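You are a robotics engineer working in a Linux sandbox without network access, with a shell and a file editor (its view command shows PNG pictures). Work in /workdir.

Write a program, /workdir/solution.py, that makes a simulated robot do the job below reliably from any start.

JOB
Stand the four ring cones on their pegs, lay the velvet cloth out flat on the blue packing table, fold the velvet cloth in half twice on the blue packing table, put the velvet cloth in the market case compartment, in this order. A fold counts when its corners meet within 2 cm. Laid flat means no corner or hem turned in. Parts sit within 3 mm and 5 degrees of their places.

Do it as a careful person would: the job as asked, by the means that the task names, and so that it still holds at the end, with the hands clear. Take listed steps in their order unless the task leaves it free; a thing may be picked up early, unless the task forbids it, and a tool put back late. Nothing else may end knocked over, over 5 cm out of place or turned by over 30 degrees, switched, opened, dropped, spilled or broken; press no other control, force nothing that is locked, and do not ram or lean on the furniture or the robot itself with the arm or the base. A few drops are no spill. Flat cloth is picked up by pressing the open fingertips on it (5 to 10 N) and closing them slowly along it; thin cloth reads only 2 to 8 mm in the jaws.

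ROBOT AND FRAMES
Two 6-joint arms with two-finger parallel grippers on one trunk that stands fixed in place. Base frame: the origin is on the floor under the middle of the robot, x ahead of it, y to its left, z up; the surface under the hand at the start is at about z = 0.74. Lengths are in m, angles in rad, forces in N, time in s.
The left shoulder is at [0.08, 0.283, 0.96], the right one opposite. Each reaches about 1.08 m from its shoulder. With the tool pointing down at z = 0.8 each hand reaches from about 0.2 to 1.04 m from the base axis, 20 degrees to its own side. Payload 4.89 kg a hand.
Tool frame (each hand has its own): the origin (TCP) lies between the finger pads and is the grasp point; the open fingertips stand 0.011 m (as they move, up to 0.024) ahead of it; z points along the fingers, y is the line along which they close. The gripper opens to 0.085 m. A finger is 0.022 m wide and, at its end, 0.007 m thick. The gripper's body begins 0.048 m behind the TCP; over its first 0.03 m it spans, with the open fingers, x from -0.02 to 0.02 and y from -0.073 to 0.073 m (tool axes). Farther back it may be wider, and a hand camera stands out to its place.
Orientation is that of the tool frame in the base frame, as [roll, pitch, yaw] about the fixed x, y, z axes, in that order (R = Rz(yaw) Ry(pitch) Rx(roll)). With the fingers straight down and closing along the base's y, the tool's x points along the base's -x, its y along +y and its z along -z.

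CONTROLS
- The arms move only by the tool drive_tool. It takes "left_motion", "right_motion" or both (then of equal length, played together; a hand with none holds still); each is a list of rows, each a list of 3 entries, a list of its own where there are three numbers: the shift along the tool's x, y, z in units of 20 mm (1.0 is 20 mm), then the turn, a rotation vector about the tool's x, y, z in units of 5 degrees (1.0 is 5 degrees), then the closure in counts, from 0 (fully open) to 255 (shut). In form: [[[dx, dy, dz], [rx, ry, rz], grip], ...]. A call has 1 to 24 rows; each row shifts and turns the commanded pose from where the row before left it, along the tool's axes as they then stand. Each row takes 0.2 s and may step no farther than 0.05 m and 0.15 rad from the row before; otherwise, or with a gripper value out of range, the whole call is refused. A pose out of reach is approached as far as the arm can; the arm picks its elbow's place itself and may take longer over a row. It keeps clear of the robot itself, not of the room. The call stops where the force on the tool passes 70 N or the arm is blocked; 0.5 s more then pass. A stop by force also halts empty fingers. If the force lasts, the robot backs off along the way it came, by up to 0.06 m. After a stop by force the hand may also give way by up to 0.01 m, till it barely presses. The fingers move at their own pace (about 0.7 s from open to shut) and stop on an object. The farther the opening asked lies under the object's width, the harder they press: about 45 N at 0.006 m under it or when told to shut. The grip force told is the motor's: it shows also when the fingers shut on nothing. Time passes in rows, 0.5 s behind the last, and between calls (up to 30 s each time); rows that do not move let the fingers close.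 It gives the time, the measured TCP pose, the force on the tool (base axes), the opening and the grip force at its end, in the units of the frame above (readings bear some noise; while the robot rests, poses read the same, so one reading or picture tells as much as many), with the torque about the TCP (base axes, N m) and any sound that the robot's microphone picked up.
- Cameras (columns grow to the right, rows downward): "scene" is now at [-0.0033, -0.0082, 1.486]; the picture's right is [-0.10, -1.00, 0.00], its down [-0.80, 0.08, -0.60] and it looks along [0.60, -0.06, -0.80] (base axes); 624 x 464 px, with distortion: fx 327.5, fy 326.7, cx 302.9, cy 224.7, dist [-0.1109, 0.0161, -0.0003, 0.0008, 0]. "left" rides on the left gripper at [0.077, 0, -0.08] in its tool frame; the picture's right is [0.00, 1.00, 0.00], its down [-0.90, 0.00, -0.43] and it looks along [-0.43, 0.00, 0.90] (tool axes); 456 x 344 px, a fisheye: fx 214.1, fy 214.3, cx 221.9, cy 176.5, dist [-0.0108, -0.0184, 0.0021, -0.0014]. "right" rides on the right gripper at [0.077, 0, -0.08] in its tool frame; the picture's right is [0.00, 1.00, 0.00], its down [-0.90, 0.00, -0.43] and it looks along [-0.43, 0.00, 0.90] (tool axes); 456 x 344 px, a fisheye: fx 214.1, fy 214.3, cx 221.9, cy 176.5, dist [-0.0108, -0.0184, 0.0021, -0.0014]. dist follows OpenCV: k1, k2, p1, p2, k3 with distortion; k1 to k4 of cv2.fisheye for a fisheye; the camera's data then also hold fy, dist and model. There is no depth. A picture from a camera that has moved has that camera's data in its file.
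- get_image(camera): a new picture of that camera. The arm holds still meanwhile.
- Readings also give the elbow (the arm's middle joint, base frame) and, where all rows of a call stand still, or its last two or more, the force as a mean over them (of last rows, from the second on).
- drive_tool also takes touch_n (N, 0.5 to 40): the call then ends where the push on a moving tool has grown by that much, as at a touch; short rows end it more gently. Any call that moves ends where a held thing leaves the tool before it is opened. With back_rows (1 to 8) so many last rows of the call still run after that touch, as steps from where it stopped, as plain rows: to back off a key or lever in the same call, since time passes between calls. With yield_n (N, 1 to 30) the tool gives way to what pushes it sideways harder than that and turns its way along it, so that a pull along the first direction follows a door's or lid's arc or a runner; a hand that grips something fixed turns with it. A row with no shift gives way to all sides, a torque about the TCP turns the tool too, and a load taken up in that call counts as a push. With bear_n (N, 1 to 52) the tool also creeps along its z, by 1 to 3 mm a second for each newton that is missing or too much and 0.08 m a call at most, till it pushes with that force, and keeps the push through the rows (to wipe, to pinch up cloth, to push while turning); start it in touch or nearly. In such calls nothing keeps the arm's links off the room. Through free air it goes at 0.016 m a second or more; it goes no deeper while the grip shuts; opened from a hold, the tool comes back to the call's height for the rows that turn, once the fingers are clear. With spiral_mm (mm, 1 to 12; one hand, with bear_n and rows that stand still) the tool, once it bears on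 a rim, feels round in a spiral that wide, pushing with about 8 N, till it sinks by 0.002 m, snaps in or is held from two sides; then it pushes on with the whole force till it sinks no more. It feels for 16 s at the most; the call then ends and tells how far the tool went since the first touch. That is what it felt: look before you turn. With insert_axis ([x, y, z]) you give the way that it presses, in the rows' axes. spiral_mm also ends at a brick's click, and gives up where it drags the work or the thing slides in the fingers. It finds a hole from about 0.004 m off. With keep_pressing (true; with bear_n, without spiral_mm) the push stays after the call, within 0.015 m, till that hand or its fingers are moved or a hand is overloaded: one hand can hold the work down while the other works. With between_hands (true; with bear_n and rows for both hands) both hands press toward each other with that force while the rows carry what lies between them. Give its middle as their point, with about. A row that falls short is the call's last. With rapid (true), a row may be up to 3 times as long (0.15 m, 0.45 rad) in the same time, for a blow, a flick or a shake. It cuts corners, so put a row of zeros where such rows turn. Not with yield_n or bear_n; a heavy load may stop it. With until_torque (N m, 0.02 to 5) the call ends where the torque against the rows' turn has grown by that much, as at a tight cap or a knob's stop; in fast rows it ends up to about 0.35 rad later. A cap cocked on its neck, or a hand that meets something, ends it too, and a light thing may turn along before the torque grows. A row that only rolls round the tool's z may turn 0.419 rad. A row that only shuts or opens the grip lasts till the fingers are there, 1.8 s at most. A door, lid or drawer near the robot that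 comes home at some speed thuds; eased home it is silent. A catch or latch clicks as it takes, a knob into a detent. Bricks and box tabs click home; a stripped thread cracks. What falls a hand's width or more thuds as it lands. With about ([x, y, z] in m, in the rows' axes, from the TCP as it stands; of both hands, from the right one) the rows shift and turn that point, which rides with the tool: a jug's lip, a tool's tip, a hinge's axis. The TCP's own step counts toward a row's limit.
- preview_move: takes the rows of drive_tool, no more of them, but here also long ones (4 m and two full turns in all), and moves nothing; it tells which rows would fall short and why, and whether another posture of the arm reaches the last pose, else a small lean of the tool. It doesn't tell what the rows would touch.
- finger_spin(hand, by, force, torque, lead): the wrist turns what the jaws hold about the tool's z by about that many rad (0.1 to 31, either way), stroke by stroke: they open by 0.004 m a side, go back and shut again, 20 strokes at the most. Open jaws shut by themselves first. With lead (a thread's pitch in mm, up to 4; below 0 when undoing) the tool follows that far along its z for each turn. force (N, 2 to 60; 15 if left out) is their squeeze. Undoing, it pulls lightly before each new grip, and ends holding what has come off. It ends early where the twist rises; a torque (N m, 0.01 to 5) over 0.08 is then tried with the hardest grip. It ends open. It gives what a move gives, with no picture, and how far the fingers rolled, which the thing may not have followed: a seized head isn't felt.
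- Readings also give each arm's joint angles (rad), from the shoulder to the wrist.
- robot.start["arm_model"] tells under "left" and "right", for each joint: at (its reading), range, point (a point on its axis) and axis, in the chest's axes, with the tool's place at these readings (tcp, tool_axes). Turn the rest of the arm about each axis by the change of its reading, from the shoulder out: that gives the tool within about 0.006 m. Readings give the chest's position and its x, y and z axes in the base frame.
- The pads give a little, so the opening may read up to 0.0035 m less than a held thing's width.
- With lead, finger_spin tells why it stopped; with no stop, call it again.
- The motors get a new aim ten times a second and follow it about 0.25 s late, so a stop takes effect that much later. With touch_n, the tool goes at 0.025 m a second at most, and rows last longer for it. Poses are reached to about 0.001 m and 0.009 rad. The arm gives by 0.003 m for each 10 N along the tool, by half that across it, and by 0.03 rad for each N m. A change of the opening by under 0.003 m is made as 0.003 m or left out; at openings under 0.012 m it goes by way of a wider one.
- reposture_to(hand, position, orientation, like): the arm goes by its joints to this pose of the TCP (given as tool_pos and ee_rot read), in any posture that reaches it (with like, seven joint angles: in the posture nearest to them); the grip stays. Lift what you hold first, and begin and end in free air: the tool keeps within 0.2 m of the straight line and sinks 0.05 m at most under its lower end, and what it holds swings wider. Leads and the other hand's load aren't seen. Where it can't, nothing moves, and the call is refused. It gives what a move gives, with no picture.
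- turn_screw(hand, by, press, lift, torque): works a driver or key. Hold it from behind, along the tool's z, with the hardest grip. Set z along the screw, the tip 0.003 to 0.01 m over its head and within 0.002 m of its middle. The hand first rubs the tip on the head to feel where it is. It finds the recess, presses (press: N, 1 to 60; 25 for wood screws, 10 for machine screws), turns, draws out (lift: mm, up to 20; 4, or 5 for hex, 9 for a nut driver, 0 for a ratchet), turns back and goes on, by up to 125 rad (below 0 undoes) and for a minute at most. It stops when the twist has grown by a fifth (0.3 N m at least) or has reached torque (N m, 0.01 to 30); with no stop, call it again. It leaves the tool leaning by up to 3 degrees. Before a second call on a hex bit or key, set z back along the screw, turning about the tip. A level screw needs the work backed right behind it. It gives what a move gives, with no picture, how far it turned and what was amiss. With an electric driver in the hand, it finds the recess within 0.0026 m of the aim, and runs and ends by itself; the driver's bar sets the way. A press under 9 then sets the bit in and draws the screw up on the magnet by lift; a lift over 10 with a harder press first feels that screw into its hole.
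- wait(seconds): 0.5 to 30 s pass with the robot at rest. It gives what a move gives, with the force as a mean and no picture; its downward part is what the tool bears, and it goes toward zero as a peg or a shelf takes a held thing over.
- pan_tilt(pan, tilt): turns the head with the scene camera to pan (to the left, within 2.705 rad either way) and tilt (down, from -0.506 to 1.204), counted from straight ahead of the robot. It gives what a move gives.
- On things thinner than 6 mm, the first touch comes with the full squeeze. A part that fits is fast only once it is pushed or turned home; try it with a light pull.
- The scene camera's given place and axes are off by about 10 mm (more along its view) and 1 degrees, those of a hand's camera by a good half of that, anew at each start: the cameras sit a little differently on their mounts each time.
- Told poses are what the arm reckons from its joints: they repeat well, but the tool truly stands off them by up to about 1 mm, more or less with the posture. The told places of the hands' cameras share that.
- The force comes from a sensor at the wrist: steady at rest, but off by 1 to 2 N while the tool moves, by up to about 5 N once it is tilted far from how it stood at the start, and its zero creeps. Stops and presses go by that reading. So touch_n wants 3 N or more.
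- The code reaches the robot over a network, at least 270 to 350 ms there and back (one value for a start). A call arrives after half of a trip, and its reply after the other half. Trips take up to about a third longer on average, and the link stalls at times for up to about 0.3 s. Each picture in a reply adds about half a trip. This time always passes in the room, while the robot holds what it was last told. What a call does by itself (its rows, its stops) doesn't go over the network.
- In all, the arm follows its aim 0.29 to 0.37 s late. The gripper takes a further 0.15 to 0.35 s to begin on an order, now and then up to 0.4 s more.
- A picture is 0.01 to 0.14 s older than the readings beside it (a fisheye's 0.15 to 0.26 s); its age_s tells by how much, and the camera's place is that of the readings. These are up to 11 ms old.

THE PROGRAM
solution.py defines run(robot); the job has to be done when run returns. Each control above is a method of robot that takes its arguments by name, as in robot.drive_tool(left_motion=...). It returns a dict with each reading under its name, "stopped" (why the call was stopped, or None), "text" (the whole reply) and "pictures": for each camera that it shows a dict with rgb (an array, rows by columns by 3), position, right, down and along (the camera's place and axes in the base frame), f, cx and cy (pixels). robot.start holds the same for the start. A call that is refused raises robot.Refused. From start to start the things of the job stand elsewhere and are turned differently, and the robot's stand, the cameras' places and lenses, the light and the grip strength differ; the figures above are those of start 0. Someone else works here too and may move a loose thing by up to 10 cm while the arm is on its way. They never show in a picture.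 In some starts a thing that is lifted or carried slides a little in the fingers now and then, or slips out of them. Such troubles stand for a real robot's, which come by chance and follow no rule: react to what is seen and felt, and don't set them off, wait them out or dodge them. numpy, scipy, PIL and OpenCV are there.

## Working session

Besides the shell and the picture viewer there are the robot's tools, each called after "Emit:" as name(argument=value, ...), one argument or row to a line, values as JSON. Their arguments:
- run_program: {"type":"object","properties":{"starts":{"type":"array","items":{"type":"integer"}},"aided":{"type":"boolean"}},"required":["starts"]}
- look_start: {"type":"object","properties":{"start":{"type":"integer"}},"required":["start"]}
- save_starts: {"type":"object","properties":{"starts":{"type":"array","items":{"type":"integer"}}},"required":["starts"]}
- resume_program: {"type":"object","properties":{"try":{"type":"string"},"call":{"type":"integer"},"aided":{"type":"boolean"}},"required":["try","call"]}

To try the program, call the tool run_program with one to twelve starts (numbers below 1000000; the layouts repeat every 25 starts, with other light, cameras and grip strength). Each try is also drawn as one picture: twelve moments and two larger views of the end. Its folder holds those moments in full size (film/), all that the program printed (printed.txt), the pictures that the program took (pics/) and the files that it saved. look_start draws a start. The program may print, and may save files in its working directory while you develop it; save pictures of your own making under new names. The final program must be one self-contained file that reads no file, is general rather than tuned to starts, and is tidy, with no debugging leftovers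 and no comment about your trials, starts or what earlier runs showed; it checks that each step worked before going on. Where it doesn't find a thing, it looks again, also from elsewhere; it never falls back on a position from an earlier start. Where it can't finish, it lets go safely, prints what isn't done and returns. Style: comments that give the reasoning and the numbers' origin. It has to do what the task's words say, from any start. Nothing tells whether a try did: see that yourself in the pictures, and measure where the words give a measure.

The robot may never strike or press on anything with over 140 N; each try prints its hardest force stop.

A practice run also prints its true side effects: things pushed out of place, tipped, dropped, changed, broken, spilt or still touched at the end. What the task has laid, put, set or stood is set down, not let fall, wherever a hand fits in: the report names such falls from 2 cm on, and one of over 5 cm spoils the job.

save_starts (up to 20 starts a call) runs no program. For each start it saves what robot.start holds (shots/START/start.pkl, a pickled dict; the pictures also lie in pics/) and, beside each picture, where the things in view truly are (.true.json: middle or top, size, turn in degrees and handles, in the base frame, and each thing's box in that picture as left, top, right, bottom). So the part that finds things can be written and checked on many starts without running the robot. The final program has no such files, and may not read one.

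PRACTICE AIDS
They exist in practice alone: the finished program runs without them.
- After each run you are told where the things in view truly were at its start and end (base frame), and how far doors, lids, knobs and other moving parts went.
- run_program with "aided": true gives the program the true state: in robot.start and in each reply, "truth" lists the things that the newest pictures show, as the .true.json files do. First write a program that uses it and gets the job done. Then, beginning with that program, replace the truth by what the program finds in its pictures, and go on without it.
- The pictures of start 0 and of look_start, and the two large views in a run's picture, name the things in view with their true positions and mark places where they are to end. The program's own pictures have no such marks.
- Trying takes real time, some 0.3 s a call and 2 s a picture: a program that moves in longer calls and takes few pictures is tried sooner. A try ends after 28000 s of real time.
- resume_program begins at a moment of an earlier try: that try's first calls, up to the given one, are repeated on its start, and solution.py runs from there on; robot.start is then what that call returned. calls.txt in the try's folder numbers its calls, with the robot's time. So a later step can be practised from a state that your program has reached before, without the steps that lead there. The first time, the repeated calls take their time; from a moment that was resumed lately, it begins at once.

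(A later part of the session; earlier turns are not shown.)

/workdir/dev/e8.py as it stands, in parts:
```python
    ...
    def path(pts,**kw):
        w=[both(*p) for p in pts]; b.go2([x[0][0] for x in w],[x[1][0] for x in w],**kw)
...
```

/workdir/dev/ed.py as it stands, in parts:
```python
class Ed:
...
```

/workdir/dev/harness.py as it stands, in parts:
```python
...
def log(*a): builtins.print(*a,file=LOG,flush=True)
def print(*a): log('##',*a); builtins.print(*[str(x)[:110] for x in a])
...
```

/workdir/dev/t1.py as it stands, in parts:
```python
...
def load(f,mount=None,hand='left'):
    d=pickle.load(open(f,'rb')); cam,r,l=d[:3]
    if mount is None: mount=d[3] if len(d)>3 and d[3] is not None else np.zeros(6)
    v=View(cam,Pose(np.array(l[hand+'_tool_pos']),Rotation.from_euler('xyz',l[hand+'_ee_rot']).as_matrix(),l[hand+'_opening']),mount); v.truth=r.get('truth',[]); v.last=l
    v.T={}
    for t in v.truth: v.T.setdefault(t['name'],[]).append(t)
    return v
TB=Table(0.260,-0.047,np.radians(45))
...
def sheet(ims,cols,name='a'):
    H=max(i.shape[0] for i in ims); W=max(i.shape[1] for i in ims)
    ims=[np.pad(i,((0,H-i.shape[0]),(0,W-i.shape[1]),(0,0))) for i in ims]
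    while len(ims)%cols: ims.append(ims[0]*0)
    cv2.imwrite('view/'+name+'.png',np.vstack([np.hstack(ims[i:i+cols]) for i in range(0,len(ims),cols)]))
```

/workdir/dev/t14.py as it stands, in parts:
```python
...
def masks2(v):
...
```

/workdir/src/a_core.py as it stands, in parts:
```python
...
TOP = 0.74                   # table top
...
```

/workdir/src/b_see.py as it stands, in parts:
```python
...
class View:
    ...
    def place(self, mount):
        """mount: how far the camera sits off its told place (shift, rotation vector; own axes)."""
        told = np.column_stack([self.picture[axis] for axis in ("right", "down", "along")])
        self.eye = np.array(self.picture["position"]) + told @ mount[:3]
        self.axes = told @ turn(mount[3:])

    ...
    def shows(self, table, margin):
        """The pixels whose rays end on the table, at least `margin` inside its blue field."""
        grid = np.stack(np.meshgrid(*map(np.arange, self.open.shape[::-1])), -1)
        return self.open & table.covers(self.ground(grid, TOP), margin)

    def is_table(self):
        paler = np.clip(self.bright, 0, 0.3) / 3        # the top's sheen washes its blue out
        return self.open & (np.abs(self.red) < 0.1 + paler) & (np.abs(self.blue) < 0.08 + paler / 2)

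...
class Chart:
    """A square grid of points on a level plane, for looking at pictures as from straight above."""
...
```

```bash
cd /workdir; cat src/cc_cones.py src/z_run.py; cat dev/t13.py dev/t14.py dev/t1.py dev/t8.py
```

```text
# `pose` is where the open hand goes; `held` is the same with the cone midway between the jaws.
Grip = namedtuple("Grip", "pose held across")


def worth(room):
    """More than 12 mm of room is of no use; less than the pictures' 3 mm of error is a risk."""
    return 0.3 * min(room, 0.012) + 3 * min(room - 0.003, 0.0)


def drawn_back(pose, by):
    return pose._replace(p=pose.p - by * pose.R[:, 2])


class ConeWork:
    """Step one: the four cones onto the pegs."""
    # Where on a cone the pads may begin, and its width there; then the gaps between the open jaws
    # and the cone. The last number of each is its cost, in the units of worth().
    ZONES = ((0.012, 0.030, 0.0), (0.0355, 0.024, 0.004), (0.050, 0.0166, 0.006))
    GAPS = ((0.008, 0.008, 0.0), (0.004, 0.004, 0.002), (0.001, 0.008, 0.005), (0.008, 0.001, 0.005),
            (-0.002, 0.011, 0.011), (0.011, -0.002, 0.011))     # a finger may edge the cone off a wall
    APPROACH = 0.08          # from this far back the fingertips are above all cones
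    ATTEMPTS = 40
    SLIDE = 0.022            # a cone may slide 20 mm down in the jaws before their opening tells

    def __init__(self, bench):
        self.bench, self.arms = bench, bench.arms
        self.failed = []     # the poses of grips that came to nothing

    def run(self):
        for attempt in range(self.ATTEMPTS):
            try:
                filled, empty, loose = self.survey()
                if not empty:
                    return
                # Clear the case first, and leave fallen and awkward cones till there is more room round
                # them. Of the rest, the cone at the bay's end leaves the others out of its way.
                cone = max(loose, key=lambda cone: (-(self.failures(cone) // 3), self.bench.in_case(cone.foot),
                                                    cone.axis[2] == 1, cone.foot @ self.bench.case.x))
                others = filled + [other for other in loose if other is not cone]
                if cone.axis[2] < 1 or self.failures(cone):
                    cone = self.look_closely(cone, others, attempt)
                if cone.axis[2] == 1:
                    self.put_on_peg(cone, empty[0], others)
                elif not self.roll_clear(cone, others):
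                    self.stand_up(cone, others)
            except Mishap as mishap:
                print("cones, trying again:", mishap)
                self.bench.free_hands()
        raise Unfinished("not all cones are on their pegs")

    def failures(self, cone):
        return sum(np.linalg.norm((pose.p - cone.foot - 0.03 * cone.axis)[:2]) < 0.04 for pose in self.failed)

    def survey(self):
        """The cones that sit on pegs, the empty pegs, and the cones found elsewhere."""
        bench = self.bench
        views = [bench.find_case_again()]
        x = bench.table.local(bench.case.origin)[0]
        finder = ConeFinder(views, bench.table)
        pegs = peg_places(bench.case)
        seated = [finder.seated(peg) for peg in pegs]
        filled = [Cone(peg, UP) for peg, taken in zip(pegs, seated) if taken]
        empty = [peg for peg, taken in zip(pegs, seated) if not taken]
        if not empty:
            return filled, empty, []
        for places in ([(x, -0.3)], [(x - 0.25, -0.1), (x - 0.25, -0.3)], [(x + 0.3, -0.05), (x + 0.25, -0.25)],
                       [(x + 0.1, -0.1), (x - 0.1, -0.1)]):
            views += [bench.look_from_front(*place, 0.3) for place in places]
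            finder = ConeFinder(views[-2:], bench.table)
            for cone in filled:
                finder.claim(cone)
            loose = finder.loose(len(empty))
            if loose:
                return filled, empty, loose
        raise Mishap("a cone wasn't found")

    def look_closely(self, cone, others, attempt):
        """A cone's attitude from three near views, other ones each time. Its height shows only
        between views that lie on both sides of it."""
        middle, table = cone.foot + 0.02 * cone.axis, self.bench.table
        eyes = [table.local(middle + 0.02 * table.y + 0.045 * level(attempt + np.radians(angle))) for angle in (0, 120, 240)]
        finder = ConeFinder([self.bench.look_from_front(*eye, 0.22) for eye in eyes], table)
        for other in others:
            finder.claim(other)
        near = finder.fit(middle, np.radians(10), cone)
        if finder.support(near)[0] < 0.45:
            raise Mishap("a cone is no longer where it was")
        return near

    def attitudes(self, cone):
        """The hand's attitudes that close across the cone and lean by 42 degrees at most, with their
        costs. A fallen cone can be stood up at once if the hand comes from its tip's side, within 60
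        degrees, with the camera on that side too."""
        upright = cone.axis[2] == 1
        side = unit(cone_circles(cone)[0, 0] - cone.foot)
        for roll, swing in itertools.product(range(0, 360, 10), range(-40, 41, 4) if upright else range(-174, 180, 12)):
            y = turn(cone.axis * np.radians(roll)) @ side
            z = turn(y * np.radians(swing)) @ -cone.axis
            R = np.column_stack([np.cross(y, z), y, z])
            lean = np.arccos(np.clip(-z[2], -1, 1))
            cost = 0.001 * (1 + R[:, 0] @ self.bench.case.y) + (0.03 if upright else 0.003) * lean
            if lean < np.radians(42):
                yield cost + 0.007 * (not self.can_raise(cone, R)), R

    @staticmethod
    def can_raise(cone, R):
        return -R[:, 2] @ cone.axis > (0.49 if R[:, 0] @ cone.axis > 0 else 0.75)

    def obstacles(self, middle, others):
        """All that a hand on the cone at `middle` must avoid; a peg inside the cone isn't in its way."""
        balls = self.bench.obstacles(others)
        return balls[np.linalg.norm(balls[:, :3] - middle, axis=1) > CONE_RADIUS - 0.002]

    def best_grip(self, cone, others):
        obstacles = self.obstacles(cone.foot + 0.02 * cone.axis, others)
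        floor = max(TOP, cone_circles(cone)[..., 2].min())
        options = [(cost + zone[2] + gaps[2], R, zone, gaps) for cost, R in self.attitudes(cone)
                   for zone in self.ZONES for gaps in self.GAPS]
        best, best_score = None, -np.inf
        for cost, R, (begin, across, _), (one, other, _) in sorted(options, key=lambda option: option[0]):
            if worth(1.0) - cost < best_score:
                break
            # The fingertips pass the cone's axis by 12 mm, as far as the floor lets them.
            along = begin + 0.012 * abs(R[:, 2] @ cone.axis) + FINGER_HALF_WIDTH * abs(R[:, 0] @ cone.axis)
            tips, width = cone.foot + along * cone.axis + 0.012 * R[:, 2], across + one + other
            lowest = tips[2] - FINGER_HALF_WIDTH * abs(R[2, 0]) - (width / 2 + 0.007) * abs(R[2, 1])
            short = max(0.0, floor + 0.002 - lowest) / -R[2, 2]
            held = drawn_back(Pose(tips, R, width), TIP_SHUT + short)
            pose = held._replace(p=held.p + (one - other) / 2 * R[:, 1])
            if short > 0.009 or not reaches("left", raised(pose, 0.11)) or not reaches("left", pose):
                continue
            alike = sum(np.linalg.norm(pose.p - old.p) < 0.012 and abs(R[:, 1] @ old.R[:, 1]) > 0.9 for old in self.failed)
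            room = min(clearance(drawn_back(pose, back), obstacles) for back in (0.0, 0.02, 0.045))
            score = worth(room) - cost - 0.5 * short - 0.012 * alike
            if score > best_score:
                best, best_score = Grip(pose, held, across), score
        if best is None:
            raise Unfinished("a cone is out of reach")
        return best

    def best_place(self, cone, grip, middles, rise, others):
        """The hand's pose that brings the middle of the cone's thick part to one of `middles`, with
        its axis at the angle `rise` above the level."""
        obstacles = self.obstacles(middles[0], others)
        across = grip.held.R[:, 1]
        held = np.column_stack([cone.axis, across, np.cross(cone.axis, across)])
        options = []
        for middle, heading, side in itertools.product(middles, np.radians(np.arange(0, 360, 10)), (1, -1)):
            axis, y = np.cos(rise) * level(heading) + np.sin(rise) * UP, side * level(heading + np.pi / 2)
            Q = np.column_stack([axis, y, np.cross(axis, y)]) @ held.T
            pose = Pose(middle + Q @ (grip.held.p - cone.foot - 0.02 * cone.axis), Q @ grip.held.R, grip.across + 0.012)
            if pose.R[2, 2] < -0.4 and all(reaches("left", raised(pose, up)) for up in (0.0, 0.12)):
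                turned = np.linalg.norm(attitude("left", pose) - attitude("left", grip.held))
                # Leaning across the arm's plane keeps the wrist's joints off the table.
                options.append((worth(clearance(pose, obstacles)) - 0.01 * pose.R[2, 2] - 0.0003 * turned
                                - 0.003 * abs(pose.R[:, 2] @ level(azimuth("left", pose)))
                                - 0.002 * axis @ self.bench.case.x, pose))
        if not options:
            self.failed.append(grip.pose)
            raise Mishap("the cone can't be set down from this grip")
        return max(options, key=lambda option: option[0])[1]

    def take(self, grip):
        """Come down on a cone by feel, close, and make sure that it is in the jaws."""
        arms = self.arms
        arms.move({"left": [drawn_back(grip.pose, self.APPROACH - 0.01)]})
        touched = arms.move({"left": [grip.pose]}, step=0.01, touch_n=6)
        if np.linalg.norm(arms.pose("left").p - grip.pose.p) < 0.006:
            arms.move({"left": [drawn_back(arms.pose("left"), 0.002 if touched else 0.0)._replace(width=grip.across)]})
            arms.hold(["left"], SHUT)
            if abs(arms.opening("left") - grip.across) < (0.004 if grip.across > 0.025 else 0.008):
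                return
            arms.hold(["left"], grip.pose.width)
        self.failed.append(grip.pose)
        arms.move({"left": [drawn_back(grip.pose, self.APPROACH)]}, step=0.02)
        raise Mishap("the jaws didn't get round a cone")

    def put_down(self, place):
        """Lower by feel from above `place`, and let go slowly."""
        self.arms.move({"left": [raised(place, -0.008)._replace(width=None)]}, step=0.005, touch_n=3)
        self.arms.hold(["left"], place.width, rows=4)
        self.arms.move({"left": [drawn_back(self.arms.pose("left"), self.APPROACH)]}, step=0.02)

    @staticmethod
    def crowded(route, others, near):
        points = np.vstack([np.linspace(a, b, 30) for a, b in zip(route, route[1:])])
        return any(np.linalg.norm((points - other.foot)[:, :2], axis=1).min() < near for other in others)

    def put_on_peg(self, cone, peg, others):
        bench, arms = self.bench, self.arms
        grip = self.best_grip(cone, others)
        seat = self.best_place(cone, grip, [peg + 0.02 * UP], np.pi / 2, others)
        bench.travel(left=drawn_back(grip.pose, self.APPROACH))
        finder = ConeFinder([bench.picture()], bench.table)
        near = finder.upright(cone.foot)
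        if np.linalg.norm(near.foot - cone.foot) > 0.01 or finder.support(near)[0] < 0.5:
            self.failed.append(grip.pose)
            raise Mishap("a cone is no longer where it was")
        grip = Grip(*(pose._replace(p=pose.p + near.foot - cone.foot) for pose in grip[:2]), grip.across)
        self.take(grip)

        # Low over the case's walls, so that a cone that slips has only a short fall, and into the
        # bay from the compartment, clear of the cones that are there.
        before = seat._replace(p=seat.p - 0.065 * bench.case.x)
        over = BOARD_HEIGHT + CONE_HEIGHT if self.crowded([grip.pose.p, before.p, seat.p], others, 0.046) else CASE_HEIGHT

        def carry(*poses):
            slid = 0.014 * (arms.opening("left") < grip.across - 0.004)
            z = TOP + over + self.SLIDE + slid + grip.held.p[2] - cone.foot[2]
            arms.move({"left": [Pose(at_height(pose.p, z), pose.R) for pose in poses]}, step=0.03)
            return slid

        carry(grip.pose)
        carry(grip.pose, before)
        if bench.case_is_in_place():
            slid = carry(before, seat)
            if self.seat(seat, PEG_HEIGHT + self.SLIDE + slid):
                arms.hold(["left"], seat.width)
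                arms.move({"left": [drawn_back(arms.pose("left"), self.APPROACH)]}, step=0.03)
                return
            carry(seat)
        carry(before, grip.pose)
        self.put_down(grip.pose)
        raise Mishap("a cone didn't find its peg")

    def seat(self, seat, above):
        """Lower by feel, push gently so that the peg's point guides the cone, and only then feel
        round. A cone can only have slid down in the jaws, so at full depth it is on its peg."""
        arms = self.arms
        upward = seat.R.T @ UP

        def is_down():
            return arms.pose("left").p[2] < seat.p[2] + 0.006

        # The jaws centre the cone along their own line; across it the pictures' error remains.
        for aside in (0.0, 0.003, -0.003):
            goal = Pose(seat.p + aside * unit(at_height(seat.R[:, 0], 0)), seat.R)
            arms.move({"left": [Pose(at_height(p, seat.p[2] + above), seat.R) for p in (arms.pose("left").p, goal.p)]})
            arms.move({"left": [raised(goal, -0.003)]}, step=0.005, touch_n=4)
            if not is_down():
                arms.hold(["left"], rows=12, bear_n=6, insert_axis=(-upward).tolist())
            if is_down():
                return True
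            felt = arms.hold(["left"], rows=3, bear_n=8, spiral_mm=4, insert_axis=(-upward).tolist())
            if is_down() or "sank" in (felt or ""):
                return True
        return False

    def roll_clear(self, cone, others):
        """Roll a lying cone away from what leaves no room for a finger beside it; returns whether it
        did. It goes half as far as the fingertips on it, and so stays behind on their 22 mm of width."""
        middle, side = cone.foot + 0.016 * cone.axis, unit(np.cross(UP, cone.axis))
        balls = self.obstacles(middle, others)

        def room(shift):
            thick = middle + shift * side + np.array([[-0.012], [0.0], [0.012]]) * cone.axis
            return np.min(np.linalg.norm((thick[:, None] - balls[:, :3])[..., :2], axis=2) - balls[:, 3]) - CONE_RADIUS

        way = max((1, -1), key=lambda way: room(way * 0.01))
        if abs(cone.axis[2]) > 0.3 or room(0.0) > 0.012 or room(way * 0.01) < room(0.0) + 0.005:
            return False
        behind = np.clip(room(0.0), 0.0, 0.007)
        start = middle - behind * way * side + (CONE_RADIUS + TIP_SHUT) * UP
        options = [leaning("left", start, heading_of(side) + half_turn, SHUT) for half_turn in (0, np.pi)]
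        pose = max(options, key=lambda pose: worth(clearance(raised(pose, 0.004), balls)) - 0.01 * pose.R[2, 2])
        self.bench.travel(left=raised(pose, 0.06))
        self.arms.move({"left": [raised(pose, -0.008)]}, step=0.008, touch_n=3)
        here = self.arms.pose("left")
        self.arms.hold(["left"], rows=4, bear_n=4)
        self.arms.move({"left": [Pose(at_height(here.p + 2 * (0.009 + behind) * way * side, self.arms.pose("left").p[2]),
                                      here.R)]}, step=0.004, bear_n=4)
        self.arms.lift(["left"], 0.06, step=0.02)
        return True

    def stand_up(self, cone, others):
        """Bring a fallen cone into the empty compartment, whose walls keep it from rolling away.
        Stand it up there if the grip allows; else lay it down, to be taken anew."""
        bench, arms = self.bench, self.arms
        grip = self.best_grip(cone, others)
        # The last 8 degrees are left to the cone, which rights itself from 30.
        rise, height = (np.radians(82), 0.022) if self.can_raise(cone, grip.pose.R) else (0.0, CONE_RADIUS)
        spots = [bench.case.point(COMPARTMENT_X + x, y, TOP + WALL + height) for x in (-0.02, 0.02) for y in (0, -0.04, 0.04)]
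        spots = [spot for spot in spots if not self.crowded([spot, spot], others, 0.06)] or spots
        place = self.best_place(cone, grip, spots, rise, others)
        bench.travel(left=drawn_back(grip.pose, self.APPROACH))
        self.take(grip)
        over = BOARD_HEIGHT + CONE_HEIGHT if self.crowded([grip.pose.p, place.p], others, 0.09) else CASE_HEIGHT
        z = TOP + over + 0.07           # the cone's far end swings this far below the hand at most
        arms.move({"left": [Pose(at_height(pose.p, z), pose.R) for pose in (grip.pose, place)]
                   + [raised(place, self.SLIDE)._replace(width=None)]}, step=0.03)
        self.put_down(place)


def run(robot):
    bench, cloth = Bench(robot), None
    try:
        bench.set_up()
        ConeWork(bench).run()
        cloth = ClothWork(bench)
        cloth.run()
        ConeWork(bench).run()       # the cones have ridden along with the case: check them once more
        print("The cones are on their pegs, and the cloth lies folded twice in the compartment.")
    except (Unfinished, Mishap) as trouble:
        steps = ["cones on their pegs", "cloth laid flat", "cloth folded twice", "cloth in the compartment"]
        done = 0 if cloth is None else 1 + min(cloth.folds, 2)
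        print(f"Stopped, because {trouble}. Not done or not confirmed:", "; ".join(steps[done:]))
    bench.free_hands()
import sys,re; sys.path.insert(0,'dev')
from t1 import *
ims=[]
for f in sys.argv[1:]:
    v=load('runs/'+f+'.pkl'); F=ConeFinder([v],TB)
    c=np.mean([t['centre'] for t in v.T['ring cone'] if t['centre'][1]<0.11],axis=0); x,y=v.pixels(c).astype(int); x0,y0=max(0,x-100),max(0,y-60)
    crop=lambda im:cv2.resize(im[y0:y0+120,x0:x0+200],None,fx=2,fy=2,interpolation=cv2.INTER_CUBIC)
    vote=cv2.resize(F.votes[0],v.open.shape[::-1]); g=lambda a:cv2.cvtColor(np.clip(a,0,255).astype(np.uint8),cv2.COLOR_GRAY2BGR)
    ims+=[crop(v.picture['rgb'][:,:,::-1].copy()),crop(g(127+127*vote)),crop(g(127+80*v.bright))]
sheet(ims,3)
# colour stats of cone / board pixels, first survey picture of each run
import sys,re; sys.path.insert(0,'dev')
from t1 import *
def masks2(v):
    cone=np.zeros(v.open.shape,np.uint8); board=cone.copy()
    for t in v.T.get('ring cone',[]):
        if t.get('tilt',0)>5: continue
        c=v.pixels(cone_circles(Cone(np.array(t['centre'])-0.04*UP,UP)))
        for pair in zip(c,c[1:]): cv2.fillConvexPoly(cone,cv2.convexHull(np.vstack(pair).round().astype(np.int32)),1)
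    for t in v.T.get('grey cone board',[]):
        f=Frame(*t['centre'][:2],np.radians(t['yaw'])); cv2.fillConvexPoly(board,v.pixels(f.point(np.array([-1,1,1,-1])*0.12,np.array([-1,-1,1,1])*0.024,TOP+0.006)).round().astype(np.int32),1)
    k=np.ones((3,3),np.uint8)
    return (cv2.erode(cone,k)>0)&v.open,(board>0)&(cv2.dilate(cone,k,iterations=3)==0)&v.open
if __name__=='__main__':
  seen=set()
  for d in sorted(glob.glob('runs/045_*')+glob.glob('runs/05[35]*')+glob.glob('runs/060*'),reverse=True):
    s=d.split('start')[1]
    if s in seen: continue
    seen.add(s); v=load(d+'/p06.pkl'); c,b=masks2(v)
    if not b.any(): v2=load(d+'/p06.pkl'); print(s,'no board'); continue
    P=lambda a,m,q:'%5.2f'*len(q)%tuple(np.percentile(a[m],q))
    print('%3s cone br'%s,P(v.bright,c,[5,20,50]),'bl',P(v.blue,c,[50,90]),'| board br',P(v.bright,b,[50,90,99]),'bl',P(v.blue,b,[2,50]),'red',P(v.red,b,[50]))
import sys,glob,pickle,time; sys.path.insert(0,'dev')
exec(''.join(open(f).read() for f in sorted(glob.glob('src/*.py'))))
np.set_printoptions(precision=4,suppress=True,linewidth=170)
def load(f,mount=None,hand='left'):
    d=pickle.load(open(f,'rb')); cam,r,l=d[:3]
    if mount is None: mount=d[3] if len(d)>3 and d[3] is not None else np.zeros(6)
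    v=View(cam,Pose(np.array(l[hand+'_tool_pos']),Rotation.from_euler('xyz',l[hand+'_ee_rot']).as_matrix(),l[hand+'_opening']),mount); v.truth=r.get('truth',[]); v.last=l
    v.T={}
    for t in v.truth: v.T.setdefault(t['name'],[]).append(t)
    return v
TB=Table(0.260,-0.047,np.radians(45))
def masks(v,tb=TB):
    im=v.picture['rgb'][:,:,::-1].copy()//2
    im[v.is_table()]=(120,60,0); im[v.is_wood()]=(0,70,120); im[v.is_velvet()]=(120,0,120); return im
def sheet(ims,cols,name='a'):
    H=max(i.shape[0] for i in ims); W=max(i.shape[1] for i in ims)
    ims=[np.pad(i,((0,H-i.shape[0]),(0,W-i.shape[1]),(0,0))) for i in ims]
    while len(ims)%cols: ims.append(ims[0]*0)
    cv2.imwrite('view/'+name+'.png',np.vstack([np.hstack(ims[i:i+cols]) for i in range(0,len(ims),cols)]))
import sys,re; sys.path.insert(0,'dev')
from t1 import *
# seated() margins over all survey pictures
rows=[]
for d in sorted(glob.glob('runs/045*')+glob.glob('runs/053*')):
    L=open(d+'/log.txt').read()
    cs=re.findall(r'## case \[([^\]]*)\] table \[([^\]]*)\].*pic (\d+)',L)
    out=[]; bad=[]
    for c,t,n in cs[1:40]:
        v=load('%s/p%02d.pkl'%(d,int(n)-1)); case=Frame(*map(float,c.split())); tb=Table(*map(float,t.split()))
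        f=ConeFinder([v],tb)
        for peg in peg_places(case):
            true=any(np.linalg.norm(np.array(q['centre'])-peg-0.04*UP)<0.006 for q in v.T.get('ring cone',[]))
            cone=f.upright(peg); e=np.linalg.norm(cone.foot-peg)*1000; s=f.support(cone)[0]
            got=f.seated(peg)
            if true: out.append((e,s))
            if got!=true: bad.append((int(n)-1,true,round(e,1),round(s,2)))
    out=np.array(out); sat=np.mean(v.picture['rgb'].max(2)>250)
    print(d[5:],len(out),'err max %.1f'%out[:,0].max(),'support min %.2f med %.2f'%(out[:,1].min(),np.median(out[:,1])),bad[:4],len(bad),flush=True)
```

```bash
cd /workdir; python3 dev/t13.py 060_start70/p06 060_start70/p11 053_start23/p06 060_start71/p06; ls runs/060_start70 | head -30; ls shots | tr '\n' ' '; ls shots/1000 shots/1000/pics; ls runs | wc -l; df -h . | tail -1
```

```text
calls.txt
film
film.png
log.txt
p00.pkl
p01.pkl
p02.pkl
p03.pkl
p04.pkl
p05.pkl
p06.pkl
p07.pkl
p08.pkl
p09.pkl
p10.pkl
p100.pkl
p101.pkl
p102.pkl
p103.pkl
p104.pkl
p105.pkl
p106.pkl
p107.pkl
p108.pkl
p109.pkl
p11.pkl
p110.pkl
p111.pkl
p112.pkl
p113.pkl
0 1 10 1000 1001 1002 1003 1004 1005 1006 1007 1008 1009 1010 1011 1012 1013 1014 1015 1016 1017 1018 1019 11 12 13 14 15 16 17 18 19 2 20 21 22 23 24 3 4 5 6 7 8 9 shots/1000:
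pics
start.pkl

shots/1000/pics:
000_left.json
000_left.png
000_left.true.json
000_right.json
000_right.png
000_right.true.json
000_scene.json
000_scene.png
000_scene.true.json
174
/dev/vda        252G  6.6G   75G   9% /
```

View /workdir/view/a.png

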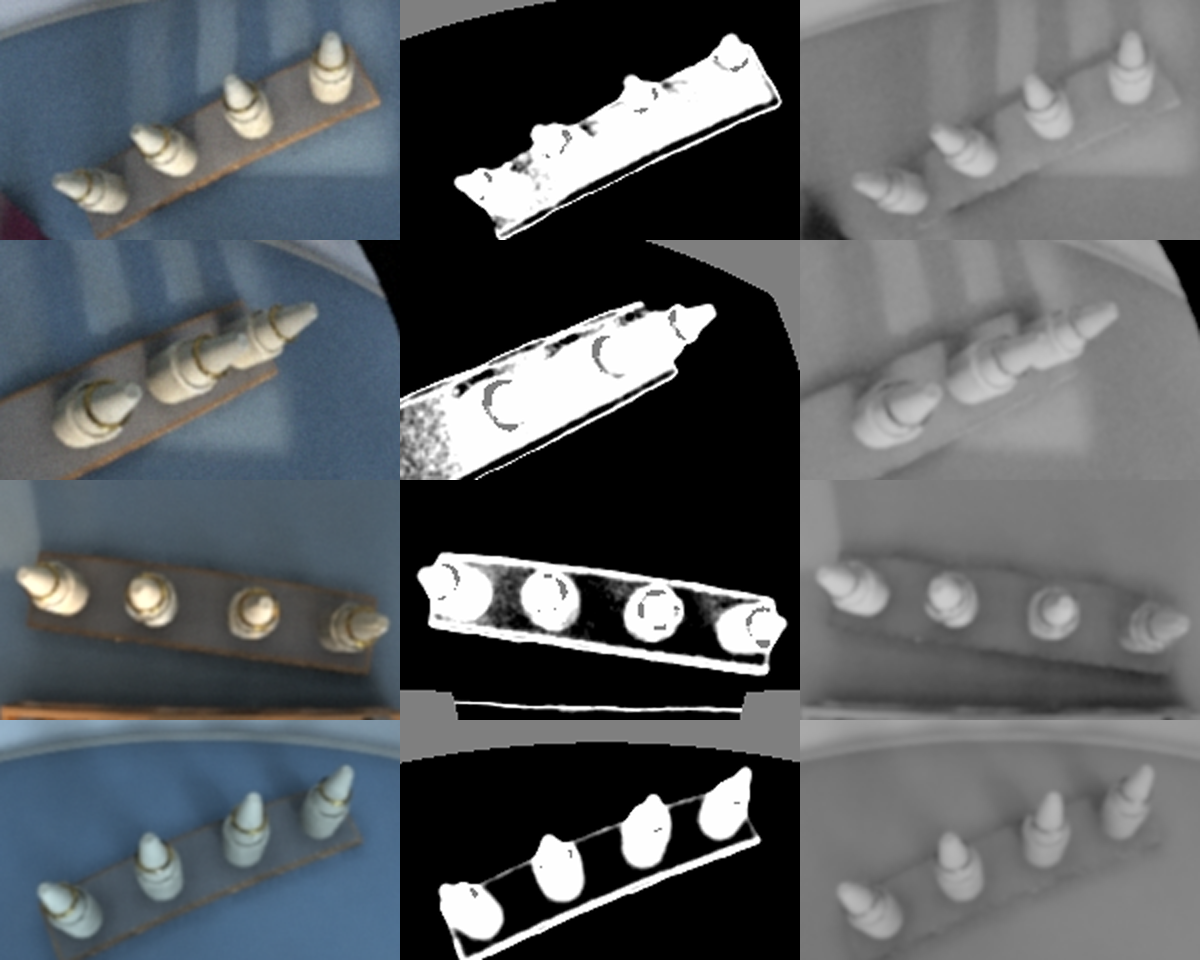

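```bash
cd /workdir; cat > dev/t15.py <<'E'
# features cone vs board over many lights
import sys,re; sys.path.insert(0,'dev')
from t14 import *
def local(v,sig=12):
    w=(v.shows(TB,0.008)&v.is_table()).astype(np.float32)
    w=cv2.erode(w,np.ones((5,5)))
    out=[]
    for f in (v.red,v.blue,v.bright):
        num=cv2.GaussianBlur(f*w,(0,0),sig)+0.02*cv2.GaussianBlur(f*w,(0,0),3*sig); den=cv2.GaussianBlur(w,(0,0),sig)+0.02*cv2.GaussianBlur(w,(0,0),3*sig)+1e-6
        out.append(f-num/den)
    return out
if __name__=='__main__':
  seen=set()
  for d in sorted(glob.glob('runs/045_*')+glob.glob('runs/05[35]*')+glob.glob('runs/060*'),reverse=True):
    s=d.split('start')[1]
    if s in seen: continue
    seen.add(s); v=load(d+'/p06.pkl'); c,b=masks2(v)
    if not b.any(): continue
    r,bl,br=local(v)
    P=lambda a,m,q:'%6.2f'*len(q)%tuple(np.percentile(a[m],q))
    if int(s) in (70,23,71,72,51,12,13,14,15,16,38,41,61): print('%3s sum c'%s,P(v.red+v.blue,c,[50,80]),'b',P(v.red+v.blue,b,[10,50]),'| lblue c',P(bl,c,[50,90]),'b',P(bl,b,[5,50]),'| lbr c',P(br,c,[5,20,50]),'b',P(br,b,[50,95]))
E
python3 dev/t15.py
```

```text
 72 sum c  -0.04 -0.02 b   0.02  0.04 | lblue c  -0.25 -0.22 b  -0.25 -0.14 | lbr c  -0.10  0.13  0.42 b  -0.15 -0.05
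 71 sum c  -0.04 -0.03 b   0.03  0.04 | lblue c  -0.25 -0.23 b  -0.26 -0.13 | lbr c   0.04  0.28  0.48 b  -0.11 -0.04
 70 sum c  -0.03 -0.02 b   0.02  0.04 | lblue c  -0.28 -0.22 b  -0.35 -0.19 | lbr c  -0.03  0.22  0.57 b   0.09  0.30
 61 sum c  -0.04 -0.03 b   0.03  0.04 | lblue c  -0.26 -0.23 b  -0.23 -0.13 | lbr c  -0.10  0.11  0.37 b  -0.06  0.03
 51 sum c  -0.04 -0.03 b   0.03  0.04 | lblue c  -0.25 -0.23 b  -0.27 -0.13 | lbr c   0.02  0.24  0.49 b  -0.08 -0.02
 41 sum c  -0.04 -0.03 b   0.03  0.04 | lblue c  -0.25 -0.23 b  -0.23 -0.13 | lbr c  -0.01  0.18  0.38 b  -0.04  0.05
 38 sum c  -0.03 -0.01 b   0.02  0.05 | lblue c  -0.24 -0.22 b  -0.24 -0.14 | lbr c  -0.04  0.18  0.51 b  -0.03  0.12
 23 sum c  -0.05 -0.03 b   0.03  0.04 | lblue c  -0.27 -0.22 b  -0.19 -0.13 | lbr c  -0.10  0.08  0.49 b   0.02  0.38
 16 sum c  -0.04 -0.03 b   0.02  0.04 | lblue c  -0.25 -0.23 b  -0.20 -0.13 | lbr c  -0.05  0.18  0.52 b  -0.07  0.03
 15 sum c  -0.05 -0.04 b   0.03  0.04 | lblue c  -0.25 -0.22 b  -0.20 -0.13 | lbr c  -0.10  0.13  0.39 b  -0.07  0.07
 14 sum c  -0.03 -0.02 b   0.03  0.04 | lblue c  -0.25 -0.22 b  -0.17 -0.13 | lbr c  -0.04  0.14  0.41 b  -0.05  0.13
 13 sum c  -0.03 -0.01 b   0.03  0.05 | lblue c  -0.24 -0.21 b  -0.19 -0.13 | lbr c  -0.05  0.15  0.41 b  -0.09  0.09
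 12 sum c  -0.04 -0.03 b   0.01  0.04 | lblue c  -0.25 -0.22 b  -0.28 -0.13 | lbr c  -0.04  0.20  0.45 b  -0.12  0.02
```

```bash
cd /workdir; python3 - <<'E'
import sys; sys.path.insert(0,'dev')
from ed import Ed
e=Ed('b_see.py')
e('''            # Ivory is yellower than the board and the table's sheen, and less red than the wood.
            ivory = (np.clip((-0.15 - view.blue) / 0.06, 0, 1) * np.clip((0.41 - view.red) / 0.08, 0, 1)
                     * np.clip((view.red - 0.05) / 0.1, 0, 1))
''','''            # Ivory is yellower than the table's sheen, greener than the board, and less red than the wood.
            ivory = (np.clip((-0.15 - view.blue) / 0.06, 0, 1) * np.clip((view.red - 0.05) / 0.1, 0, 1)
                     * np.clip((0.03 - view.purple) / 0.04, 0, 1) * np.clip((0.41 - view.red) / 0.08, 0, 1))
''')
e('''        self.bright = logs[..., 1]
''','''        self.purple, self.bright = self.red + self.blue, logs[..., 1]
''')
e('''return self.open & (self.red + self.blue > 0.22) & (self.red > 0.25)''','''return self.open & (self.purple > 0.22) & (self.red > 0.25)''')
E
cat dev/ed.py; python3 dev/t13.py 060_start70/p06 060_start70/p11 053_start23/p06 060_start71/p06
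```

```text
class Ed:
    def __init__(s,p): s.p='/workdir/src/'+p; s.s=open(s.p).read()
    def __call__(s,a,b):
        assert s.s.count(a)==1,(a,s.s.count(a)); s.s=s.s.replace(a,b); open(s.p,'w').write(s.s); return s
```

View /workdir/view/a.png

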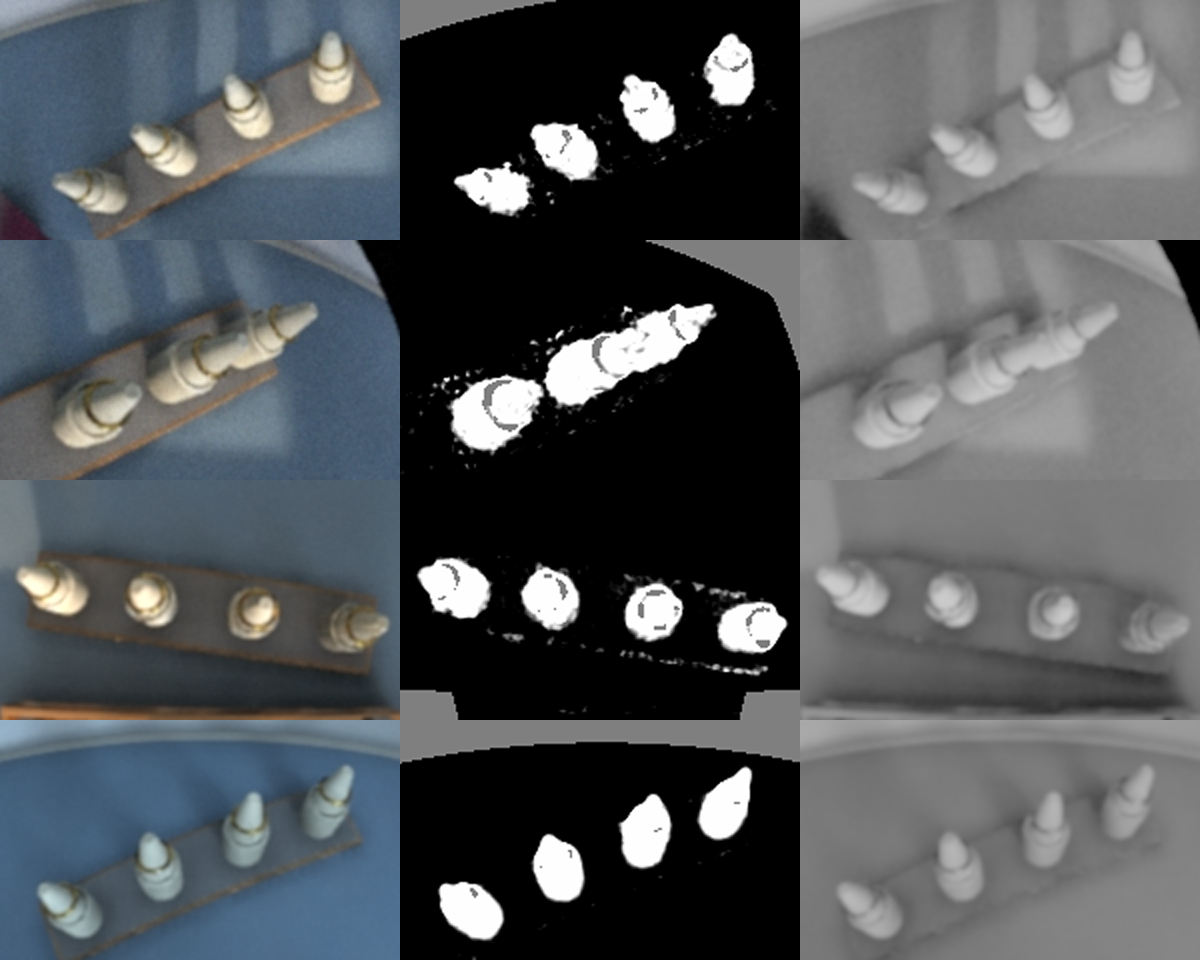

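```bash
cd /workdir; grep -n "is_table\|is_wood\|is_velvet\|find_board\|\.red\b\|\.bright\b" src/d_cloth.py src/c*.py; python3 - <<'E'
import sys; sys.path.insert(0,'dev')
from t1 import *
ims=[]
for s in range(1000,1020):
    im=cv2.imread('shots/%d/pics/000_scene.png'%s); im=cv2.resize(im[20:400,60:500],None,fx=0.6,fy=0.6,interpolation=cv2.INTER_AREA)
    cv2.putText(im,str(s),(5,15),0,0.5,(255,255,255),1); ims.append(im)
sheet(ims,5)
E
```

```text
src/d_cloth.py:78:            reaches += list(steps[0] + 0.001 * view.at(view.is_velvet(), lines).sum(1))
src/d_cloth.py:258:            uneven = min(seen.view.at(seen.view.bright, patch).std() for seen in (cloth, other))
src/d_cloth.py:373:        board = bench.find_board()
src/d_cloth.py:626:        board = self.board_home and bench.find_board()
src/c_job.py:132:    def find_board(self):
src/c_job.py:134:            board = find_board(self.look_from_front(x, y, 0.33), self.table)
```

View /workdir/view/a.png

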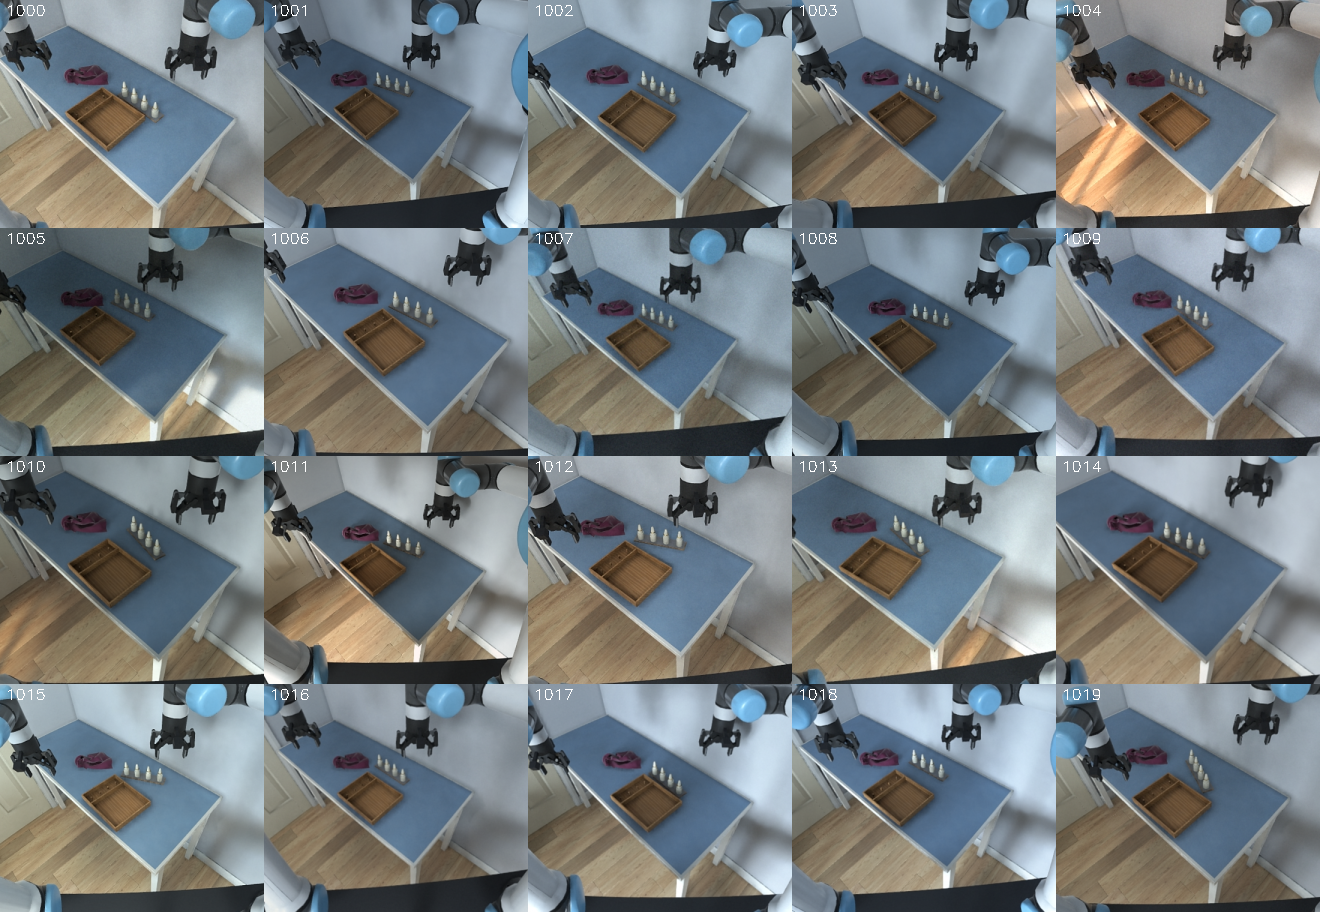

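Emit:
save_starts(
  starts=[1020,1021,1022,1023,1024,1025,1026,1027,1028,1029,1030,1031,1032,1033,1034,1035,1036,1037,1038,1039],
)

```text
shots/1020: start.pkl, pics/000_scene.true.json, pics/000_right.true.json, pics/000_left.true.json
shots/1021: start.pkl, pics/000_scene.true.json, pics/000_right.true.json, pics/000_left.true.json
shots/1022: start.pkl, pics/000_scene.true.json, pics/000_right.true.json, pics/000_left.true.json
shots/1023: start.pkl, pics/000_scene.true.json, pics/000_right.true.json, pics/000_left.true.json
shots/1024: start.pkl, pics/000_scene.true.json, pics/000_right.true.json, pics/000_left.true.json
shots/1025: start.pkl, pics/000_scene.true.json, pics/000_right.true.json, pics/000_left.true.json
shots/1026: start.pkl, pics/000_scene.true.json, pics/000_right.true.json, pics/000_left.true.json
shots/1027: start.pkl, pics/000_scene.true.json, pics/000_right.true.json, pics/000_left.true.json
shots/1028: start.pkl, pics/000_scene.true.json, pics/000_right.true.json, pics/000_left.true.json
shots/1029: start.pkl, pics/000_scene.true.json, pics/000_right.true.json, pics/000_left.true.json
shots/1030: start.pkl, pics/000_scene.true.json, pics/000_right.true.json, pics/000_left.true.json
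shots/1031: start.pkl, pics/000_scene.true.json, pics/000_right.true.json, pics/000_left.true.json
shots/1032: start.pkl, pics/000_scene.true.json, pics/000_right.true.json, pics/000_left.true.json
shots/1033: start.pkl, pics/000_scene.true.json, pics/000_right.true.json, pics/000_left.true.json
shots/1034: start.pkl, pics/000_scene.true.json, pics/000_right.true.json, pics/000_left.true.json
shots/1035: start.pkl, pics/000_scene.true.json, pics/000_right.true.json, pics/000_left.true.json
shots/1036: start.pkl, pics/000_scene.true.json, pics/000_right.true.json, pics/000_left.true.json
shots/1037: start.pkl, pics/000_scene.true.json, pics/000_right.true.json, pics/000_left.true.json
shots/1038: start.pkl, pics/000_scene.true.json, pics/000_right.true.json, pics/000_left.true.json
shots/1039: start.pkl, pics/000_scene.true.json, pics/000_right.true.json, pics/000_left.true.json
```

Emit:
save_starts(
  starts=[1040,1041,1042,1043,1044,1045,1046,1047,1048,1049,1050,1051,1052,1053,1054,1055,1056,1057,1058,1059],
)

```text
shots/1040: start.pkl, pics/000_scene.true.json, pics/000_right.true.json, pics/000_left.true.json
shots/1041: start.pkl, pics/000_scene.true.json, pics/000_right.true.json, pics/000_left.true.json
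shots/1042: start.pkl, pics/000_scene.true.json, pics/000_right.true.json, pics/000_left.true.json
shots/1043: start.pkl, pics/000_scene.true.json, pics/000_right.true.json, pics/000_left.true.json
shots/1044: start.pkl, pics/000_scene.true.json, pics/000_right.true.json, pics/000_left.true.json
shots/1045: start.pkl, pics/000_scene.true.json, pics/000_right.true.json, pics/000_left.true.json
shots/1046: start.pkl, pics/000_scene.true.json, pics/000_right.true.json, pics/000_left.true.json
shots/1047: start.pkl, pics/000_scene.true.json, pics/000_right.true.json, pics/000_left.true.json
shots/1048: start.pkl, pics/000_scene.true.json, pics/000_right.true.json, pics/000_left.true.json
shots/1049: start.pkl, pics/000_scene.true.json, pics/000_right.true.json, pics/000_left.true.json
shots/1050: start.pkl, pics/000_scene.true.json, pics/000_right.true.json, pics/000_left.true.json
shots/1051: start.pkl, pics/000_scene.true.json, pics/000_right.true.json, pics/000_left.true.json
shots/1052: start.pkl, pics/000_scene.true.json, pics/000_right.true.json, pics/000_left.true.json
shots/1053: start.pkl, pics/000_scene.true.json, pics/000_right.true.json, pics/000_left.true.json
shots/1054: start.pkl, pics/000_scene.true.json, pics/000_right.true.json, pics/000_left.true.json
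shots/1055: start.pkl, pics/000_scene.true.json, pics/000_right.true.json, pics/000_left.true.json
shots/1056: start.pkl, pics/000_scene.true.json, pics/000_right.true.json, pics/000_left.true.json
shots/1057: start.pkl, pics/000_scene.true.json, pics/000_right.true.json, pics/000_left.true.json
shots/1058: start.pkl, pics/000_scene.true.json, pics/000_right.true.json, pics/000_left.true.json
shots/1059: start.pkl, pics/000_scene.true.json, pics/000_right.true.json, pics/000_left.true.json
```

Emit:
save_starts(
  starts=[1060,1061,1062,1063,1064,1065,1066,1067,1068,1069,1070,1071,1072,1073,1074,1075,1076,1077,1078,1079],
)

```text
shots/1060: start.pkl, pics/000_scene.true.json, pics/000_right.true.json, pics/000_left.true.json
shots/1061: start.pkl, pics/000_scene.true.json, pics/000_right.true.json, pics/000_left.true.json
shots/1062: start.pkl, pics/000_scene.true.json, pics/000_right.true.json, pics/000_left.true.json
shots/1063: start.pkl, pics/000_scene.true.json, pics/000_right.true.json, pics/000_left.true.json
shots/1064: start.pkl, pics/000_scene.true.json, pics/000_right.true.json, pics/000_left.true.json
shots/1065: start.pkl, pics/000_scene.true.json, pics/000_right.true.json, pics/000_left.true.json
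shots/1066: start.pkl, pics/000_scene.true.json, pics/000_right.true.json, pics/000_left.true.json
shots/1067: start.pkl, pics/000_scene.true.json, pics/000_right.true.json, pics/000_left.true.json
shots/1068: start.pkl, pics/000_scene.true.json, pics/000_right.true.json, pics/000_left.true.json
shots/1069: start.pkl, pics/000_scene.true.json, pics/000_right.true.json, pics/000_left.true.json
shots/1070: start.pkl, pics/000_scene.true.json, pics/000_right.true.json, pics/000_left.true.json
shots/1071: start.pkl, pics/000_scene.true.json, pics/000_right.true.json, pics/000_left.true.json
shots/1072: start.pkl, pics/000_scene.true.json, pics/000_right.true.json, pics/000_left.true.json
shots/1073: start.pkl, pics/000_scene.true.json, pics/000_right.true.json, pics/000_left.true.json
shots/1074: start.pkl, pics/000_scene.true.json, pics/000_right.true.json, pics/000_left.true.json
shots/1075: start.pkl, pics/000_scene.true.json, pics/000_right.true.json, pics/000_left.true.json
shots/1076: start.pkl, pics/000_scene.true.json, pics/000_right.true.json, pics/000_left.true.json
shots/1077: start.pkl, pics/000_scene.true.json, pics/000_right.true.json, pics/000_left.true.json
shots/1078: start.pkl, pics/000_scene.true.json, pics/000_right.true.json, pics/000_left.true.json
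shots/1079: start.pkl, pics/000_scene.true.json, pics/000_right.true.json, pics/000_left.true.json
```

```bash
cd /workdir; cat > dev/t16.py <<'E'
# rank saved starts by colour spread on the table (scene camera)
import sys; sys.path.insert(0,'dev')
from t1 import *
rows=[]
for s in range(1000,1080):
    st=pickle.load(open('shots/%d/start.pkl'%s,'rb')); c=st['pictures']['scene']
    ch=Chart(TB,(0.03,1.0),(-0.49,-0.03),0.004,TOP); A=np.column_stack([c['right'],c['down'],c['along']])
    q=(ch.points-np.array(c['position']))@A
    px=cv2.projectPoints(q.reshape(-1,3),np.zeros(3),np.zeros(3),np.array([[c['f'],0,c['cx']],[0,c['fy'],c['cy']],[0,0,1.]]),np.array(c['dist']))[0].reshape(q.shape[:2]+(2,)).astype(np.float32)
    im=cv2.remap(c['rgb'],px[...,0],px[...,1],cv2.INTER_LINEAR)
    L=np.log(cv2.GaussianBlur(im.astype(np.float32),(0,0),1)+2); w=L[...,0]-L[...,2]
    x,y=np.moveaxis(TB.local(ch.points),-1,0); m=((x<0.2)|((x>0.62)&(y>-0.1))|(y<-0.46))&(L[...,1]>3.8)
    rows.append((np.ptp(np.percentile(w[m],[5,95])),s,im))
rows.sort(key=lambda r:-r[0]); print([(s,round(a,2)) for a,s,_ in rows[:24]])
ims=[]
for a,s,im in rows[:20]:
    im=cv2.resize(im[::-1,:,::-1].copy(),None,fx=1.2,fy=1.2); cv2.putText(im,str(s),(5,15),0,0.5,(255,255,255),1); ims.append(im)
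sheet(ims,4)
E
python3 dev/t16.py
```

```text
[(1070, np.float64(0.37)), (1000, np.float64(0.35)), (1034, np.float64(0.34)), (1074, np.float64(0.33)), (1047, np.float64(0.32)), (1065, np.float64(0.29)), (1069, np.float64(0.26)), (1056, np.float64(0.25)), (1078, np.float64(0.23)), (1037, np.float64(0.23)), (1019, np.float64(0.23)), (1061, np.float64(0.2)), (1057, np.float64(0.19)), (1046, np.float64(0.17)), (1079, np.float64(0.17)), (1015, np.float64(0.14)), (1064, np.float64(0.14)), (1068, np.float64(0.13)), (1075, np.float64(0.12)), (1048, np.float64(0.12)), (1005, np.float64(0.11)), (1042, np.float64(0.11)), (1004, np.float64(0.1)), (1020, np.float64(0.09))]
```

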